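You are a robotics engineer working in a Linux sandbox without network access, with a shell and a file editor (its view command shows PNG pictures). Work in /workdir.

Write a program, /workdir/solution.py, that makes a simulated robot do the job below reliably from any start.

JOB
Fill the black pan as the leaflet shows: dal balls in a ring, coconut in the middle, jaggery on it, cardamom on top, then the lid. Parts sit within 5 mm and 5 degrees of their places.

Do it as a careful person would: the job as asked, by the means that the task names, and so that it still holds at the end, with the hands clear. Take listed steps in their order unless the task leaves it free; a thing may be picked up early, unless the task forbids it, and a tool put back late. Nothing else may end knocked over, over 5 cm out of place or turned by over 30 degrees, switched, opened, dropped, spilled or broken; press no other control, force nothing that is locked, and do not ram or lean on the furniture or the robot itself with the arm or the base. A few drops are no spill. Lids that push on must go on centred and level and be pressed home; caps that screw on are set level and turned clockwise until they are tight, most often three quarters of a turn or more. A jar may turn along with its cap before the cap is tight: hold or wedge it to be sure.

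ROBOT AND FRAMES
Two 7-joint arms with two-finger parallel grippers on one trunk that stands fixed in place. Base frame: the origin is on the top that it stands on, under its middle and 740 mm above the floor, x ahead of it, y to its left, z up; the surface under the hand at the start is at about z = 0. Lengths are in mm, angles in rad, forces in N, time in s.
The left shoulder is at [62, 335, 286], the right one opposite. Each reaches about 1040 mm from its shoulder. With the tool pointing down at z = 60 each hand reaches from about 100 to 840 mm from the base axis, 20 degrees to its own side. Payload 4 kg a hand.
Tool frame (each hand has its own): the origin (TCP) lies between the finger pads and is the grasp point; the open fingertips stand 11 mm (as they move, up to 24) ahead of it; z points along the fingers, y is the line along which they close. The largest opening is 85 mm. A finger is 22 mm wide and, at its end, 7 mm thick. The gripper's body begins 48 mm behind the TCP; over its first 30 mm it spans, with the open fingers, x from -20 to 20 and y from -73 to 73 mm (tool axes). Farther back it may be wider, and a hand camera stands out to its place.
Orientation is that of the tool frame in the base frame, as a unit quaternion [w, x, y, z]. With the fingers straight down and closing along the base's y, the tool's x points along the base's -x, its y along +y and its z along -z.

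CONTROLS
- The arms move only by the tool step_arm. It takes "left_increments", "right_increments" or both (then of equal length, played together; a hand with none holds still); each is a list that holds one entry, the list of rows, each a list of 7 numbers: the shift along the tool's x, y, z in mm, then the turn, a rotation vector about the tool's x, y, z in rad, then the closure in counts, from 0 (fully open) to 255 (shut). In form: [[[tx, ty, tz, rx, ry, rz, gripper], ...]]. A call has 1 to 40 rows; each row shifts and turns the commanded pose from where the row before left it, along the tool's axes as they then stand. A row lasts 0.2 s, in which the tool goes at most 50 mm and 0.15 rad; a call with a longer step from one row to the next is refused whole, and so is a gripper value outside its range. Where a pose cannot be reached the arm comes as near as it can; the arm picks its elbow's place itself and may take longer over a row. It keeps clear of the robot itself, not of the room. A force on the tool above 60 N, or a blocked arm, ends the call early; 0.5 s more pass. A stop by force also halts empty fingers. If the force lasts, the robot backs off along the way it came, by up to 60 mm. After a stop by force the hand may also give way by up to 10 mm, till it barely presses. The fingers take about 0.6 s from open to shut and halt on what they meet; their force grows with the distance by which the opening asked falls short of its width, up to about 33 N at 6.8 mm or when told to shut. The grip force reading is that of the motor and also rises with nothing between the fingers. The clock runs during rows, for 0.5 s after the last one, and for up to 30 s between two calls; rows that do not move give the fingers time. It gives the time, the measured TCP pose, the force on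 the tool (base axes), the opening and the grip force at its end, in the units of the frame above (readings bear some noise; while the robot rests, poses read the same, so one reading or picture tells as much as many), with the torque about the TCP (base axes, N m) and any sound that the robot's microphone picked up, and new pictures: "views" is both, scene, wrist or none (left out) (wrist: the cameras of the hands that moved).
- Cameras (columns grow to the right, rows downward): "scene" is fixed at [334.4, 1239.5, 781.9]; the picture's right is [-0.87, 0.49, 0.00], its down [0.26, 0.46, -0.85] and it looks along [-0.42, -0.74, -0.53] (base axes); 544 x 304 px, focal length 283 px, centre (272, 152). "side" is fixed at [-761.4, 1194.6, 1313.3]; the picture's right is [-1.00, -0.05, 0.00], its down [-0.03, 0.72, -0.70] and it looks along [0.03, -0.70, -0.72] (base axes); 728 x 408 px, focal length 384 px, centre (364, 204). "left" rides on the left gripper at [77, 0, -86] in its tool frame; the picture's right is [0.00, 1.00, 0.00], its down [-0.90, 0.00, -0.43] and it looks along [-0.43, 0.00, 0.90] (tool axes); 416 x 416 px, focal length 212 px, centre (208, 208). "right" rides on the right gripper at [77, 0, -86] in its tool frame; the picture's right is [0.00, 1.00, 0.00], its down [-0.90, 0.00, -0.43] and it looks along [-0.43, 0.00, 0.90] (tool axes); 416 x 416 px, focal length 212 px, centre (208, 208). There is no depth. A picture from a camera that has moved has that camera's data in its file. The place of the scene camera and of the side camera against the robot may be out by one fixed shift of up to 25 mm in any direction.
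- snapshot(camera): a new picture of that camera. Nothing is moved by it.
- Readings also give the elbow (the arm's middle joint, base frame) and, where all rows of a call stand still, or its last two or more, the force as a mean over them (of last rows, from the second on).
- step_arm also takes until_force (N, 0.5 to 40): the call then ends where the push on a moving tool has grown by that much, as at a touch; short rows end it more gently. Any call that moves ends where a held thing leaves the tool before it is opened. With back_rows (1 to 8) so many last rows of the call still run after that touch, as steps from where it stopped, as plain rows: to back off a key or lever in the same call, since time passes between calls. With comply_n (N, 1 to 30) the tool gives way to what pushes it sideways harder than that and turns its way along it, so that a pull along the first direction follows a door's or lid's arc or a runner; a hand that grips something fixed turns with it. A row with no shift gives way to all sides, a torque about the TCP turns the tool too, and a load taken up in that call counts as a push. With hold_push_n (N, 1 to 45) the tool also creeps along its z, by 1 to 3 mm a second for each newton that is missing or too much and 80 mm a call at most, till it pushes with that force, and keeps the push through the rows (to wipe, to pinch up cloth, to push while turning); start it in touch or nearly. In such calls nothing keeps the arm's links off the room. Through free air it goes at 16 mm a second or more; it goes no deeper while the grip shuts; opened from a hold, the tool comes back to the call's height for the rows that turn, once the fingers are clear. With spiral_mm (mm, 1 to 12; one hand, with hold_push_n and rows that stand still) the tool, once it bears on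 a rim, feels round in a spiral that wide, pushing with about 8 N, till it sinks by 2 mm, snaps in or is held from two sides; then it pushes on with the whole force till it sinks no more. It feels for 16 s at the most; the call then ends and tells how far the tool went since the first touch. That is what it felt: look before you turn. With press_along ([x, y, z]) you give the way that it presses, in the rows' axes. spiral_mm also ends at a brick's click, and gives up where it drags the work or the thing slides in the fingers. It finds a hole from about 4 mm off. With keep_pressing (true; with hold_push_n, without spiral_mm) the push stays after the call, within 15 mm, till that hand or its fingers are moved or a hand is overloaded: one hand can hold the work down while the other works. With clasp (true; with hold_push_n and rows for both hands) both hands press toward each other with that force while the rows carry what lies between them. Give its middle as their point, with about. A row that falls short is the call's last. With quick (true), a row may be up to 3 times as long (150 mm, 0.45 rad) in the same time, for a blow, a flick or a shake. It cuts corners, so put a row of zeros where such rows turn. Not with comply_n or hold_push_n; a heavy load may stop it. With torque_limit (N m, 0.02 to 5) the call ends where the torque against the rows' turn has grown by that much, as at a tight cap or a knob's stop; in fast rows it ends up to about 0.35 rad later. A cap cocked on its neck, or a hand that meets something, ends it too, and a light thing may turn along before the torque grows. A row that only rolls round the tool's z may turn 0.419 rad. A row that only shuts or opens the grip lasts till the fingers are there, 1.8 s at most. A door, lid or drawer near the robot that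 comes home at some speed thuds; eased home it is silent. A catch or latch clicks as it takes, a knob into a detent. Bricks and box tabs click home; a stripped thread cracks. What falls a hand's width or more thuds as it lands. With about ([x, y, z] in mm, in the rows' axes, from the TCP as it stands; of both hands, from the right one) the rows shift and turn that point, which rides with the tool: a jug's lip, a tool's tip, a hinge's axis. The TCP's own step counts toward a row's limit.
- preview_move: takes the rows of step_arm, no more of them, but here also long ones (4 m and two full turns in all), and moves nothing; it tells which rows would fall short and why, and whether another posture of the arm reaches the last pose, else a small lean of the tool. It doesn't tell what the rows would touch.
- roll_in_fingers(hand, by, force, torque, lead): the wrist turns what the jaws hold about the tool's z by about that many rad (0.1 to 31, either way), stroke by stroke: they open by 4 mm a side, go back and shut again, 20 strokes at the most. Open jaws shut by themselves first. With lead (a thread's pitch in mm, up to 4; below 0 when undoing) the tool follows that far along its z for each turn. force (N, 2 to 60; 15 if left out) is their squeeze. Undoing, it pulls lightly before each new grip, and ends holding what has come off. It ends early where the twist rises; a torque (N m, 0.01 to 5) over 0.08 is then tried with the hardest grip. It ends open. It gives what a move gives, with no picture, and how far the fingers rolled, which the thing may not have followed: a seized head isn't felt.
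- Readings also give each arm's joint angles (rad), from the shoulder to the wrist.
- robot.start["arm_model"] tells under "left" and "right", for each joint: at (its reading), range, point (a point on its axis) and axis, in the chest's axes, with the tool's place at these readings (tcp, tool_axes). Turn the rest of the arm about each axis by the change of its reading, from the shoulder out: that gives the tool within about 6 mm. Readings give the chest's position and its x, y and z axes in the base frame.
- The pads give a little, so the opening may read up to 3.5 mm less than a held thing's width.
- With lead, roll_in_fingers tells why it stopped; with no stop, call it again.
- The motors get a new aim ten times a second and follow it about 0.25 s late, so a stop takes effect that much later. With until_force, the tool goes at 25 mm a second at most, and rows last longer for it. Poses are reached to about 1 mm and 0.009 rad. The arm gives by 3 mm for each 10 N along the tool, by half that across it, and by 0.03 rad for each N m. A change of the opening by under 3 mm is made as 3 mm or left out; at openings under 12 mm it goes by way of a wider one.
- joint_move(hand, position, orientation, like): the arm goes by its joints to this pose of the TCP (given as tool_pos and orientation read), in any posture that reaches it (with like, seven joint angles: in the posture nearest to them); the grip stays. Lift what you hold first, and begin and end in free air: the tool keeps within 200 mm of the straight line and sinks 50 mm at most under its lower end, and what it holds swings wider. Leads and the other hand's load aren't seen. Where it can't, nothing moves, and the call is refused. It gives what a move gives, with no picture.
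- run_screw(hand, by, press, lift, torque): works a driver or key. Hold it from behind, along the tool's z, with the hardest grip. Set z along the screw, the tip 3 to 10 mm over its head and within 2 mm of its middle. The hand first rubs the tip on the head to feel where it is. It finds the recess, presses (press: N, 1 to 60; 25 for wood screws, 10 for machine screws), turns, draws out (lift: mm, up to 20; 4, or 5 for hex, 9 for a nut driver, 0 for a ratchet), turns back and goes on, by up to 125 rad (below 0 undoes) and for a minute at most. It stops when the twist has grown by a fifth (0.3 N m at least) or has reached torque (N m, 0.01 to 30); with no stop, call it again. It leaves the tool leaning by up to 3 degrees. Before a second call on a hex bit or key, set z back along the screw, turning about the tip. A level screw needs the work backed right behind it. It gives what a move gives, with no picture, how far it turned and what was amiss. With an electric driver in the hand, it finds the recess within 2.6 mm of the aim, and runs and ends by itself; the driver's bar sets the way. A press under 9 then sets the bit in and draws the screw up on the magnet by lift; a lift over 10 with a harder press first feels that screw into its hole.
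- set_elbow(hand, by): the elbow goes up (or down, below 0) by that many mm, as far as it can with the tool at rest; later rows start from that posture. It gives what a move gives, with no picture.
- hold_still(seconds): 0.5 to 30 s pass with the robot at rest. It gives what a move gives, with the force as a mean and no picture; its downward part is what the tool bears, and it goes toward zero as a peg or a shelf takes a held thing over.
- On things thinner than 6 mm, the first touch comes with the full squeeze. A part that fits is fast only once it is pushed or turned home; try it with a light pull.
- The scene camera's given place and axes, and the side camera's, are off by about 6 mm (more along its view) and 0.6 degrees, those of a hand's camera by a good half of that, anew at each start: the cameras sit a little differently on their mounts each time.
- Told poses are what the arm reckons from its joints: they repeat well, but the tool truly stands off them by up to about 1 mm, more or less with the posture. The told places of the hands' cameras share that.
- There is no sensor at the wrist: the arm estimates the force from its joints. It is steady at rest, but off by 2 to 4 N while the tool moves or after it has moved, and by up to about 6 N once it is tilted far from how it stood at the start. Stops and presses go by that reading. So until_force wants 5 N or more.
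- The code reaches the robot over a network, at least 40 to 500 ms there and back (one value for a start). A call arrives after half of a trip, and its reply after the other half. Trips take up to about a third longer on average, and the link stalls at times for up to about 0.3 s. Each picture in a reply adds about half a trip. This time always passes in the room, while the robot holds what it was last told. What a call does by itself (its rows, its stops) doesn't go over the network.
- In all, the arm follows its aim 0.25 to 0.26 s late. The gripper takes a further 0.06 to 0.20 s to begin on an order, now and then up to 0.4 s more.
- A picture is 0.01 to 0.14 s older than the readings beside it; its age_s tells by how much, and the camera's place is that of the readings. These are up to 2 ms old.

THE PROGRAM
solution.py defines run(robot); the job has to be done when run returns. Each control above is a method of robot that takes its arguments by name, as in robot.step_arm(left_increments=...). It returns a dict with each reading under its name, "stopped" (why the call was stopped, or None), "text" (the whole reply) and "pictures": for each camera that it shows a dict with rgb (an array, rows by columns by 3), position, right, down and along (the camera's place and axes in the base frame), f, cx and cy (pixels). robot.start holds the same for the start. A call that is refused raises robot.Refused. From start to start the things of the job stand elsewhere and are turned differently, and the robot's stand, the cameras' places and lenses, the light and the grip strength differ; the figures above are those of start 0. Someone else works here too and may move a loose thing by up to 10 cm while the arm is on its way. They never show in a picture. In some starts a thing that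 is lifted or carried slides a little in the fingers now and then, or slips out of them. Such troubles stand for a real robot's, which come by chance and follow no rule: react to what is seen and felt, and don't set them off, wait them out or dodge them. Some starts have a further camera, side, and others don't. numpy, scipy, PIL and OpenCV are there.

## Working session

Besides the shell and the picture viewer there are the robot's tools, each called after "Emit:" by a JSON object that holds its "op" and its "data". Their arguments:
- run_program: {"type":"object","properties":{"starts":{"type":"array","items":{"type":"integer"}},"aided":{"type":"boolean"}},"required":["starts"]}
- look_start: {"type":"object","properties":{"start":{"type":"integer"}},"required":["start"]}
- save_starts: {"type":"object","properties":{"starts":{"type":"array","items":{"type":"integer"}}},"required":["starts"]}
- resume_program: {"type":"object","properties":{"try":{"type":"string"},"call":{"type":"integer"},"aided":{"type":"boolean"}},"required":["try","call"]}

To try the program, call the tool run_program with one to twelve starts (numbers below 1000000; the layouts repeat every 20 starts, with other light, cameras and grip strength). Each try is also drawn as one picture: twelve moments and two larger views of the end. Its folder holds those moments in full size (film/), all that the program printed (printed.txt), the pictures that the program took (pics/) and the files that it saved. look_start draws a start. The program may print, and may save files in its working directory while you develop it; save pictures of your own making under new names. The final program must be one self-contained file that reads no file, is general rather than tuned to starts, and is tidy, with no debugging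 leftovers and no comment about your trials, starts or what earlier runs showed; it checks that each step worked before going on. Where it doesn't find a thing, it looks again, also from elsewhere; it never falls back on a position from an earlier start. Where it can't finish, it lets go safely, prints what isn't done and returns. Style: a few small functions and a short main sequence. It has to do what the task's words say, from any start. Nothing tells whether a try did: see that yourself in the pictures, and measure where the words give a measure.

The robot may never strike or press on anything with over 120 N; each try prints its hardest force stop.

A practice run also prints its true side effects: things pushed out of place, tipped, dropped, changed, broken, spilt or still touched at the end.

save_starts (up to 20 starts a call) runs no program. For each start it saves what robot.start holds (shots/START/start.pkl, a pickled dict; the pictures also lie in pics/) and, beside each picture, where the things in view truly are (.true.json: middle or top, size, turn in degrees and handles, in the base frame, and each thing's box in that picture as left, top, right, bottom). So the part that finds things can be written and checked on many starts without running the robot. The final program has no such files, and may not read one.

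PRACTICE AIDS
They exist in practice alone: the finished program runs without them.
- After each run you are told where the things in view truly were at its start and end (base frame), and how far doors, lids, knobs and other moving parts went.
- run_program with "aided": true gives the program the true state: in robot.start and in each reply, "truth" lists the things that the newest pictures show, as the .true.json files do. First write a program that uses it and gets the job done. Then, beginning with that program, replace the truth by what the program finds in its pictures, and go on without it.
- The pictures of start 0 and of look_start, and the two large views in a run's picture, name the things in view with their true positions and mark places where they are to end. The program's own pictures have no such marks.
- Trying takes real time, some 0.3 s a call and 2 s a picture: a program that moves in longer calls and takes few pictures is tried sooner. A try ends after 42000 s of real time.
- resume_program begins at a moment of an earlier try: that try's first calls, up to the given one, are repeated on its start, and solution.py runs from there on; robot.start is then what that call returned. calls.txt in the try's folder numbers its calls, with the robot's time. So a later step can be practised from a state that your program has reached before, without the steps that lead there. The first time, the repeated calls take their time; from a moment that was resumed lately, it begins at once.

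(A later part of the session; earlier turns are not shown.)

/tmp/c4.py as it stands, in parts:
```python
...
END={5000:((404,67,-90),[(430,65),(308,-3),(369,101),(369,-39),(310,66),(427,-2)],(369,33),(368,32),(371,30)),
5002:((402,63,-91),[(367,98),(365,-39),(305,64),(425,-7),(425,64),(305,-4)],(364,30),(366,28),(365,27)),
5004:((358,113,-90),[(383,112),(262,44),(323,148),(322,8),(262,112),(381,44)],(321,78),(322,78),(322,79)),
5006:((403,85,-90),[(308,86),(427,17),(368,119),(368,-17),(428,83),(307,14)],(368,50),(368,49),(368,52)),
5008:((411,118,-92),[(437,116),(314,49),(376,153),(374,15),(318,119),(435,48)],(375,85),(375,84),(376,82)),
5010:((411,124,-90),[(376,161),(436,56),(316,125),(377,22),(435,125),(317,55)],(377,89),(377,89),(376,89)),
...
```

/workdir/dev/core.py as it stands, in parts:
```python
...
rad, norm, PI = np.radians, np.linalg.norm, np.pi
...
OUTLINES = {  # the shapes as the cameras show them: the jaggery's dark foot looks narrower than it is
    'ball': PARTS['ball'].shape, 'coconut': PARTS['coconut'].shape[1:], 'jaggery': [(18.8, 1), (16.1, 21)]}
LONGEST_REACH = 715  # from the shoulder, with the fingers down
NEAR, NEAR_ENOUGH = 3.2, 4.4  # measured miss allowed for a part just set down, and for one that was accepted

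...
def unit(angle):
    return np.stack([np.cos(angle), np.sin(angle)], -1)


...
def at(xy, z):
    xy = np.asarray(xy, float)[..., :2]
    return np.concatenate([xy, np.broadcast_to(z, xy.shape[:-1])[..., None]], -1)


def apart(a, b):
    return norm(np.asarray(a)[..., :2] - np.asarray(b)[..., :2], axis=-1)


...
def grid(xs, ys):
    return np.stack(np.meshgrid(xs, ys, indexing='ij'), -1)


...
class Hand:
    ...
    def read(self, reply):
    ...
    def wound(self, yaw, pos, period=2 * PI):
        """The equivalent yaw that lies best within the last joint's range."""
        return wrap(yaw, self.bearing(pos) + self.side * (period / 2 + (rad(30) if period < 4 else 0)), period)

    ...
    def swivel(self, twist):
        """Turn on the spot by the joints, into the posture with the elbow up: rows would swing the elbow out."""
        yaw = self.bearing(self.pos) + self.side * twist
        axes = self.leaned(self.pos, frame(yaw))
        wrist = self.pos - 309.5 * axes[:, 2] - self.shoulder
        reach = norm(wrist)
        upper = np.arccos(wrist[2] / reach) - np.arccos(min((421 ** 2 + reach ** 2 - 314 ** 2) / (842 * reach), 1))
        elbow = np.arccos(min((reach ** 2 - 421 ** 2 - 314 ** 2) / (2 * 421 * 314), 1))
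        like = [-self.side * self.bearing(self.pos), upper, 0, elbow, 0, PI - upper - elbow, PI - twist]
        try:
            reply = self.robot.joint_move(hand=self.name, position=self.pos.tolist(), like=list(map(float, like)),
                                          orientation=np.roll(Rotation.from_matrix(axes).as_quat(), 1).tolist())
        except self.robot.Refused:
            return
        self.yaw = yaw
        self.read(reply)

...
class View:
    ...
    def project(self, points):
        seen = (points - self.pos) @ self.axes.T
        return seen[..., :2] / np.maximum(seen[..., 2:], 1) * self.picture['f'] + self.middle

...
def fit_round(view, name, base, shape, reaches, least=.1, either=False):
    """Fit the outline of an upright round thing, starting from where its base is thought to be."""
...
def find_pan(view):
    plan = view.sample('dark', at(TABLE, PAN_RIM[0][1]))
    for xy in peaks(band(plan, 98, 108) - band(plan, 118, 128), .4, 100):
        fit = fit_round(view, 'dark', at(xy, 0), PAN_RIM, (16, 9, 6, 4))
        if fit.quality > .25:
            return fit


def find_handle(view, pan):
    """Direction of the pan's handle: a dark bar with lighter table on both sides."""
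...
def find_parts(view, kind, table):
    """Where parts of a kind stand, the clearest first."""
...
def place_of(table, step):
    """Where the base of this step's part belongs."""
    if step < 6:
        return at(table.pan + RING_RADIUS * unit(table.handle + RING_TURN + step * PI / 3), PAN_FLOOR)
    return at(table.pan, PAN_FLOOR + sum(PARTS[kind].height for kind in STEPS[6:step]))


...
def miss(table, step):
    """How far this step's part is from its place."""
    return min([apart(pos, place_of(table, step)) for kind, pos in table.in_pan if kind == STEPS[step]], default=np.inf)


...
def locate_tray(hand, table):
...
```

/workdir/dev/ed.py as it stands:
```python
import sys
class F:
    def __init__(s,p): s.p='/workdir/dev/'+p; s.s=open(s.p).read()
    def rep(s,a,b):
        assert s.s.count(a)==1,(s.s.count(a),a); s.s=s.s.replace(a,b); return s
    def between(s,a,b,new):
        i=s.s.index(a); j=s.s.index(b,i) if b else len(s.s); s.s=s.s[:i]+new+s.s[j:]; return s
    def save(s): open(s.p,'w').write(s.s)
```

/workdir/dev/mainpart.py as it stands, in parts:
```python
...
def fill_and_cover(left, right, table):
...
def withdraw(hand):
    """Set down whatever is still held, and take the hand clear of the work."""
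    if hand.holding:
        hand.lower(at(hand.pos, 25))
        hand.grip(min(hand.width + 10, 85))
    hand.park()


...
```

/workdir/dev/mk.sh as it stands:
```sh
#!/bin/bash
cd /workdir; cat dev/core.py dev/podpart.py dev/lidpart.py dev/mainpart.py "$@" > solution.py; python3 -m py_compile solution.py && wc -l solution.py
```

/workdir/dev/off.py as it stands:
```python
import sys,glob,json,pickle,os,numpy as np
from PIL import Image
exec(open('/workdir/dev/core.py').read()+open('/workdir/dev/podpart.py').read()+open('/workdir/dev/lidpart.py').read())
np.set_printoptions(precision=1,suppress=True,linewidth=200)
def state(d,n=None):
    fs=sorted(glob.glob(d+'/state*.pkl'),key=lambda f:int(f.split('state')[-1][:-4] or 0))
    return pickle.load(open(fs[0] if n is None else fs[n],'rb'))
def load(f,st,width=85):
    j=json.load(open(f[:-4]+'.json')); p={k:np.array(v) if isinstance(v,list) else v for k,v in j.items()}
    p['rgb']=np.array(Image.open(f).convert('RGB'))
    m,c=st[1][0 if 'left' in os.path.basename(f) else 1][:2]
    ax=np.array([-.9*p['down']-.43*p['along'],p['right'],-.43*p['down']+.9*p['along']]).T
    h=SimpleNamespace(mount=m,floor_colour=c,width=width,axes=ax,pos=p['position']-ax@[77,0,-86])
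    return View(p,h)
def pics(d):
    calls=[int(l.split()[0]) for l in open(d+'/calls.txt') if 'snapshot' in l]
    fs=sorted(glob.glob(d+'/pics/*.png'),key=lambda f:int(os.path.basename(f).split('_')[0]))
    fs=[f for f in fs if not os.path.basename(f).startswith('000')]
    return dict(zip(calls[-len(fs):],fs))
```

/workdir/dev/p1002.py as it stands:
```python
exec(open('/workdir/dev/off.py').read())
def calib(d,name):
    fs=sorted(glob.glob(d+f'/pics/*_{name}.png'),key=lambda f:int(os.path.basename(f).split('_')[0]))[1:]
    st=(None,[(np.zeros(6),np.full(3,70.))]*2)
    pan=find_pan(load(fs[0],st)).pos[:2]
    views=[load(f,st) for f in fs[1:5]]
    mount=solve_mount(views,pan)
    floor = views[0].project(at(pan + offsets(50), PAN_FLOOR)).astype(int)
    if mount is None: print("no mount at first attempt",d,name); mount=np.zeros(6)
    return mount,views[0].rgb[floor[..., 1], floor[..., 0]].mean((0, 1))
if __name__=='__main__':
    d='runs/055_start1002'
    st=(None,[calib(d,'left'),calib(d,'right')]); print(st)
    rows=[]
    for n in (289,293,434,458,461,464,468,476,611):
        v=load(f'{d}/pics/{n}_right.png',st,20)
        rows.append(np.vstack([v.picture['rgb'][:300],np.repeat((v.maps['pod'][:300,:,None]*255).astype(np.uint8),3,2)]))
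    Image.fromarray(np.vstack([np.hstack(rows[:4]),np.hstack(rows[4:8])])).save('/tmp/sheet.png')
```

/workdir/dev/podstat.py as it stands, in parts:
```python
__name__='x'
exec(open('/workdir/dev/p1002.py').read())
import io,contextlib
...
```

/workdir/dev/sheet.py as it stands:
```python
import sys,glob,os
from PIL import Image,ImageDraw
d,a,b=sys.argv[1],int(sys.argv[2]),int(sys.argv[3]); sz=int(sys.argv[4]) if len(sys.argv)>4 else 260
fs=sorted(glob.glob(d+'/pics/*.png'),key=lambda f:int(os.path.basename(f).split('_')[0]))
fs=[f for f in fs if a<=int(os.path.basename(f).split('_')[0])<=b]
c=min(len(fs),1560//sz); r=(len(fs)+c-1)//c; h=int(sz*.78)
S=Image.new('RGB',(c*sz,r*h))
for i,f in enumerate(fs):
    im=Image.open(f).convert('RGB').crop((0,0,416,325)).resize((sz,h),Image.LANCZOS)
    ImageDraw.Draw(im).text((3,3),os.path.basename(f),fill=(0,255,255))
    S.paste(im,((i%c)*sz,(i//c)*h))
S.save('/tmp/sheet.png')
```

View /tmp/sheet.png

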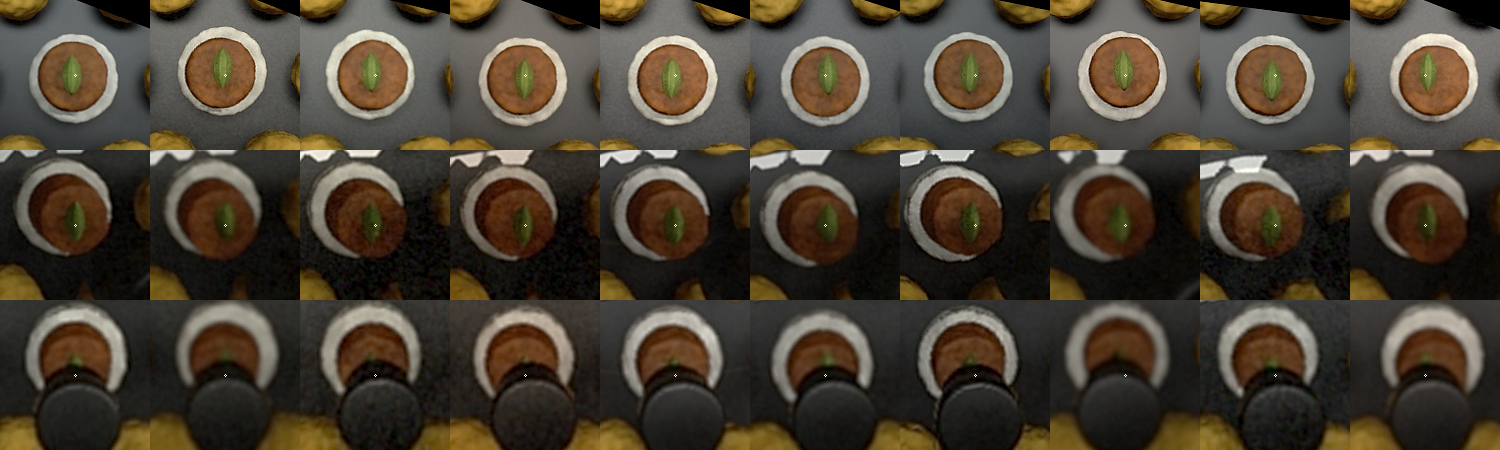

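View /workdir/runs/061_start5014/film.png

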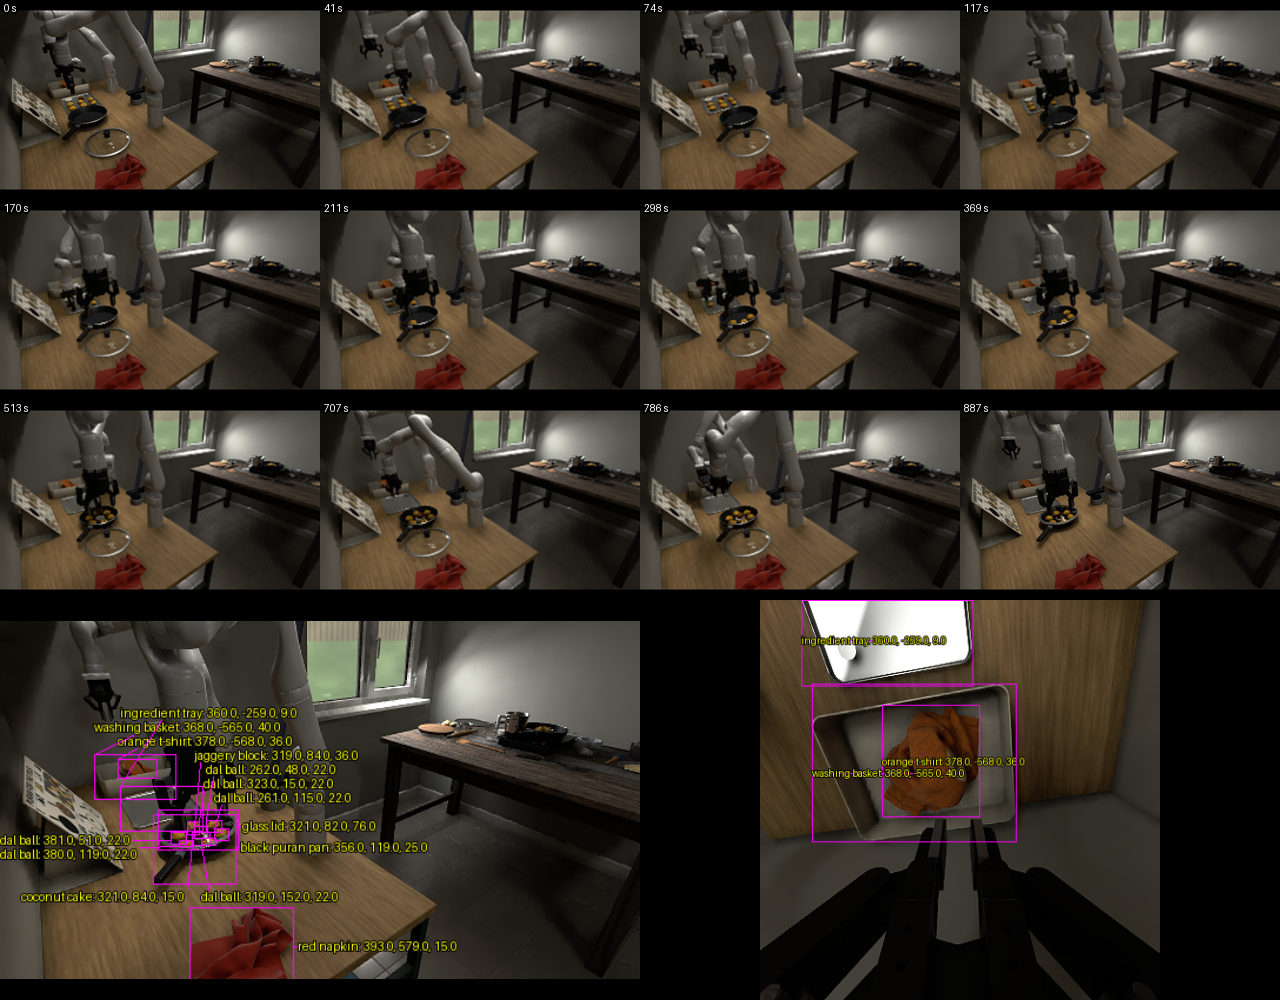

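```bash
cd /workdir && cat > /tmp/g.py <<'EOF'
__name__='x'
exec(open('/workdir/dev/p1002.py').read())
import io,contextlib,sys
d='runs/061_start5018'
st=(None,[calib(d,'left'),calib(d,'right')]); print(st)
c=np.array([409,74])-49.5*unit(rad(45)); print('true middle',c)
P=pics(d); ims=[]
for k,f in sorted(P.items()):
    if 'right' not in f or k<70: continue
    z=json.load(open(f[:-4]+'.json'))['position'][2]
    if abs(z-276)>4: continue
    v=load(f,st,50); p=find_pan(v)
    if not p: continue
    pan=p.pos[:2]
    co=fit_round(v,'light',at(pan,4.9),OUTLINES['coconut'],(14,7,3))
    j=fit_round(v,'jaggery',at(pan,24.9),OUTLINES['jaggery'],(14,7,4)); j2=fit_round(v,'dark',j.pos,OUTLINES['jaggery'],(3.5,3.5))
    print(k,'pan err',pan-c,'coconut',co.pos[:2]-pan,'%.1f q%.2f g%.1f'%(apart(co.pos,pan),co.quality,co.grown),'jag',j2.pos[:2]-pan,'q%.2f'%j.quality)
    if co.quality>.45:
        G=at(c+grid(np.arange(-45,45,.3),np.arange(-45,45,.3)),22)
        im=cv2.remap(v.picture['rgb'],v.project(G).astype(np.float32),None,cv2.INTER_CUBIC)
        cv2.circle(im,(150,150),int(26.5/.3),(255,0,0)); cv2.putText(im,str(k),(3,14),0,.5,(0,255,255)); ims.append(im)
Image.fromarray(np.hstack(ims)).save('/tmp/sheet.png')
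EOF
python3 /tmp/g.py
```

```text
(None, [(array([-2.1, -1.1, -4.8, -0. , -0. , -0. ]), array([68.6, 65.6, 62.9], dtype=float32)), (array([ 2.6,  1.1,  7.4, -0. ,  0. ,  0. ]), array([54.9, 53.2, 51.2], dtype=float32))])
true middle [374.  39.]
82 pan err [-0.8  1. ] coconut [  4.3 -12. ] 12.8 q0.06 g-0.0 jag [0. 0.] q0.00
106 pan err [-0.9  1.2] coconut [ 4.6 -6.8] 8.2 q0.05 g-0.0 jag [0. 0.] q0.00
131 pan err [-0.8  1.1] coconut [  2.2 -21.2] 21.3 q0.01 g0.0 jag [0. 0.] q0.00
159 pan err [-0.8  1.1] coconut [-3.9 -9.8] 10.6 q0.17 g10.0 jag [0. 0.] q0.00
183 pan err [-0.9  1. ] coconut [ -6.7 -11.2] 13.0 q0.16 g6.2 jag [0. 0.] q0.00
207 pan err [-0.9  1.3] coconut [-6.4 -6.1] 8.8 q0.16 g7.4 jag [0. 0.] q0.00
231 pan err [-0.8  1.2] coconut [-0.3  1. ] 1.0 q0.94 g1.0 jag [0. 0.] q0.00
258 pan err [-1.   1.4] coconut [-0.4  1.1] 1.2 q0.92 g0.9 jag [1.9 0.5] q0.80
281 pan err [-0.8  1.1] coconut [-0.3  1. ] 1.0 q0.92 g1.0 jag [2.1 0.3] q0.81
320 pan err [-1.   1.1] coconut [-0.4  1. ] 1.1 q0.92 g0.9 jag [2.1 0.3] q0.77
338 pan err [-0.9  1.1] coconut [-0.1  4.1] 4.1 q0.93 g0.9 jag [2.1 3.4] q0.79
```

View /tmp/sheet.png

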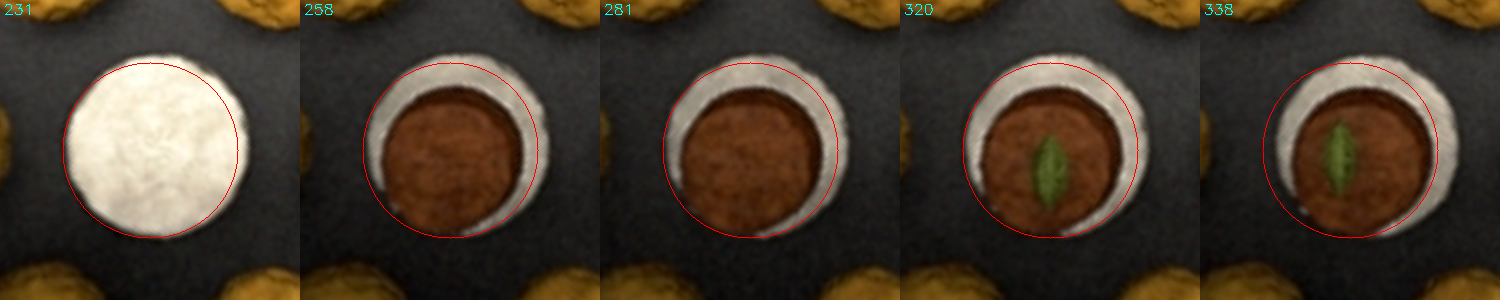

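```bash
cd /workdir && cat > /tmp/h.py <<'EOF'
__name__='x'
exec(open('/workdir/dev/p1002.py').read())
import io,contextlib
E={}
for fn,run in (('/tmp/c2.py','059'),('/tmp/c3.py','060'),('/tmp/c4.py','061')):
    s=open(fn).read(); exec(s[s.index('END={'):s.index('cols=[]')]); E.update({f'runs/{run}_start{n}':v for n,v in END.items()})
R={'ball':[],'coconut':[],'jaggery':[]}; M={k:[] for k in R}
for d,(p,B,co,ja,li) in E.items():
    with contextlib.redirect_stdout(io.StringIO()): st=(None,[(np.zeros(6),np.full(3,70.)),calib(d,'right')])
    h=rad(p[2]+135); c=np.array(p[:2])-49.5*unit(h)
    P=pics(d); f=[f for k,f in sorted(P.items()) if 'right' in f and abs(json.load(open(f[:-4]+'.json'))['position'][2]-276)<4][-1]
    v=load(f,st,15); pan=find_pan(v).pos[:2]; hd=find_handle(v,pan)
    t=SimpleNamespace(pan=pan,handle=hd,tray=SimpleNamespace(pos=np.array([350.,-260]),yaw=0))
    b=np.array([q[:2] for q in find_parts(v,'ball',t) if apart(q,pan)<110])
    for i in range(6):
        pl=place_of(t,i)[:2]; m=b[apart(b,pl).argmin()]-pl; tp=c+69*unit(h-rad(15)+i*PI/3); tr=np.array(B)[apart(B,tp).argmin()]-tp
        R['ball'].append(m-tr); M['ball'].append((norm(m),norm(tr)))
    m=fit_round(v,'light',at(pan,4.9),OUTLINES['coconut'],(14,7,3)).pos[:2]-pan; R['coconut'].append(m-(co-c)); M['coconut'].append((norm(m),norm(co-c)))
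    j=fit_round(v,'jaggery',at(pan,24.9),OUTLINES['jaggery'],(14,7,4)); m=fit_round(v,'dark',j.pos,OUTLINES['jaggery'],(3.5,3.5)).pos[:2]-pan
    R['jaggery'].append(m-(ja-c)); M['jaggery'].append((norm(m),norm(ja-c)))
np.set_printoptions(precision=2)
for k in R:
    r=np.array(R[k]); m=np.array(M[k]); print(k,len(r),'bias',r.mean(0),'sd',r.std(0),'max',norm(r,axis=1).max().round(2),'largest measured/true',m[m[:,0].argsort()[-4:]].round(1).tolist())
EOF
python3 /tmp/h.py; sed -n 320,340p runs/061_start5018/calls.txt
```

```text
ball 180 bias [ 0.33 -0.53] sd [0.6 0.6] max 2.56 largest measured/true [[2.7, 2.9], [2.9, 3.0], [2.9, 2.6], [3.2, 2.4]]
coconut 30 bias [ 0.52 -0.51] sd [0.52 0.46] max 1.86 largest measured/true [[2.0, 2.1], [2.0, 3.1], [2.1, 2.3], [4.1, 5.1]]
jaggery 30 bias [ 0.5  -0.42] sd [0.48 0.46] max 1.6 largest measured/true [[2.1, 2.7], [2.3, 1.4], [2.3, 2.4], [4.0, 4.1]]
320 631.4 s snapshot
321 633.3 s step_arm
322 634.8 s step_arm
323 635.1 s snapshot
324 637.0 s step_arm
325 638.4 s step_arm
326 641.0 s step_arm
327 643.3 s step_arm
328 644.9 s step_arm
329 646.5 s step_arm
330 647.5 s step_arm
331 648.5 s step_arm
332 648.9 s snapshot
333 650.9 s step_arm
334 653.2 s step_arm
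335 654.9 s step_arm
336 656.9 s step_arm
337 658.9 s step_arm
338 659.2 s snapshot
339 661.9 s step_arm
340 663.4 s step_arm
```

```bash
cd /workdir && python3 - <<'EOF'
exec(open('dev/ed.py').read())
F('core.py').rep("NEAR, NEAR_ENOUGH = 3.2, 4.4","NEAR, NEAR_ENOUGH = 3.2, 3.7").save()
EOF
cat > /tmp/mkres.py <<'EOF'
__name__='x'
exec(open('/workdir/dev/p1002.py').read())
d=sys.argv[1]; L,R=calib(d,'left'),calib(d,'right')
open('/workdir/dev/res.py','w').write(f'''

def run(robot):
    left, right = Hand(robot, 'left'), Hand(robot, 'right')
    left.other, right.other = right, left
    left.mount, left.floor_colour = np.array({L[0].tolist()}), np.array({L[1].tolist()})
    right.mount, right.floor_colour = np.array({R[0].tolist()}), np.array({R[1].tolist()})
    for h in (left, right):
        h.yaw, h.opening = h.wound(h.yaw, h.pos), h.width
    table = SimpleNamespace(pan=np.array([{sys.argv[2]}., {sys.argv[3]}]), handle=PI / 4, tray=None, loose=[], in_pan=[], strays=[],
                            undisturbed=[], taken=Counter(ball=6, coconut=1, jaggery=1), pod=None, pod_upright=True, step=8)
    global survey_pan
    plain = survey_pan
    def survey_pan(hand, table):
        plain(hand, table)
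        print([round(float(miss(table, s)), 1) for s in range(8)], table.pod and (table.pod.pos[:2] - table.pan).round(1))
    locate_tray(right, table)
    right.home[1] = table.tray.pos[1] - 280
    fill_and_cover(left, right, table)
    for hand in (left, right):
        withdraw(hand)
''')
EOF
python3 /tmp/mkres.py runs/061_start5018 374 39 && dev/mk.sh dev/res.py
```

```text
1236 solution.py
```

Emit:
{"op": "resume_program", "data": {"try": "061_start5018", "call": 337}}

```text
start 5018: the program ran to its end; ended at 891 s after 118 calls; force stops 0; side effects: none; picture: runs/062_start5018/film.png
truly, at the start (base frame, mm): black puran pan middle [409.0, 74.0, 25.0], turned -90.0 degrees; dal ball middle [283.0, -160.0, 21.0], turned 90.0 degrees; dal ball middle [283.0, -235.0, 21.0], turned 140.0 degrees; dal ball middle [358.0, -160.0, 21.0], turned -170.0 degrees; dal ball middle [358.0, -235.0, 21.0], turned -120.0 degrees; dal ball middle [433.0, -160.0, 21.0], turned -70.0 degrees; dal ball middle [433.0, -235.0, 21.0], turned -20.0 degrees; coconut cake middle [423.0, -335.0, 14.0], turned 90.0 degrees; jaggery block middle [336.0, -312.0, 15.0], turned 90.0 degrees; large cardamom middle [414.0, -397.0, 9.0], turned 164.0 degrees; glass lid middle [366.0, 330.0, 34.0], turned -90.0 degrees; ingredient tray middle [358.0, -260.0, 9.0], turned -90.0 degrees; orange t-shirt middle [378.0, -568.0, 36.0], its own corners (two of the hem, then the upper outer ends) [[373.0, -489.0, 5.0], [381.0, -561.0, 5.0], [279.0, -617.0, 5.0], [454.0, -513.0, 5.0]], the middle of its top edge [355.0, -652.0, 9.0], 21% lying open; washing basket middle [368.0, -565.0, 40.0], turned -180.0 degrees; puran leaflet middle [648.0, -92.0, 133.0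], turned -90.0 degrees
truly, at the end (base frame, mm): black puran pan middle [409.0, 74.0, 25.0], turned -90.0 degrees; dal ball middle [434.0, 75.0, 22.0], turned 150.0 degrees; dal ball middle [312.0, 7.0, 22.0], turned -161.0 degrees; dal ball middle [375.0, 110.0, 22.0], turned 145.0 degrees; dal ball middle [373.0, -29.0, 22.0], turned -164.0 degrees; dal ball middle [314.0, 76.0, 22.0], turned -96.0 degrees; dal ball middle [433.0, 5.0, 22.0], turned -13.0 degrees; coconut cake middle [375.0, 41.0, 15.0], turned 40.0 degrees; jaggery block middle [373.0, 41.0, 36.0], turned 106.0 degrees; glass lid middle [374.0, 38.0, 76.0], turned -90.0 degrees; orange t-shirt middle [378.0, -568.0, 36.0], its own corners (two of the hem, then the upper outer ends) [[373.0, -489.0, 5.0], [381.0, -561.0, 5.0], [279.0, -617.0, 5.0], [454.0, -513.0, 5.0]], the middle of its top edge [355.0, -652.0, 9.0], 21% lying open; washing basket middle [368.0, -565.0, 40.0], turned -180.0 degrees; red napkin middle [393.0, 579.0, 15.0], its own corners [[360.0, 550.0, 1.0], [303.0, 609.0, 7.0], [362.0, 640.0, 3.0], [485.0, 483.0, 1.0]], 33% lying open; ingredient tray middle [358.0, -260.0, 9.0], turned -90.0 degrees
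[1.8, 1.5, 1.4, 2.1, 0.8, 0.7, 4.2, 4.1] [ 4.9 -5.9]
[1.8, 1.6, 1.4, 2.1, 0.7, 0.9, 1.9, 3.5] [ 4.2 -9.1]
[1.7, 1.5, 1.4, 2.1, 0.8, 0.8, 2.3, 3.7] [ 9.1 -3.2]
[1.8, 1.6, 1.4, 2.1, 0.7, 1.1, 2.3, 0.6] [ 4.3 -1.2]
[1.6, 1.5, 1.3, 2.0, 0.7, 0.8, 2.7, 1.0] [ 6.8 -7.5]
```

```bash
cd /workdir && dev/mk.sh && diff solution.py dev/final_060.py; md5sum solution.py; cp solution.py dev/final_063.py; python3 dev/sheet.py runs/062_start5018 0 9999 260; ls runs/062_start5018/pics | wc -l
```

```text
1215 solution.py
35c35
< NEAR, NEAR_ENOUGH = 3.2, 3.7  # measured miss allowed for a part just set down, and for one that was accepted
---
> NEAR, NEAR_ENOUGH = 3.2, 4.4  # measured miss allowed for a part just set down, and for one that was accepted
467ea60bef7f04505d8aa355e44b8c1b  solution.py
44
```

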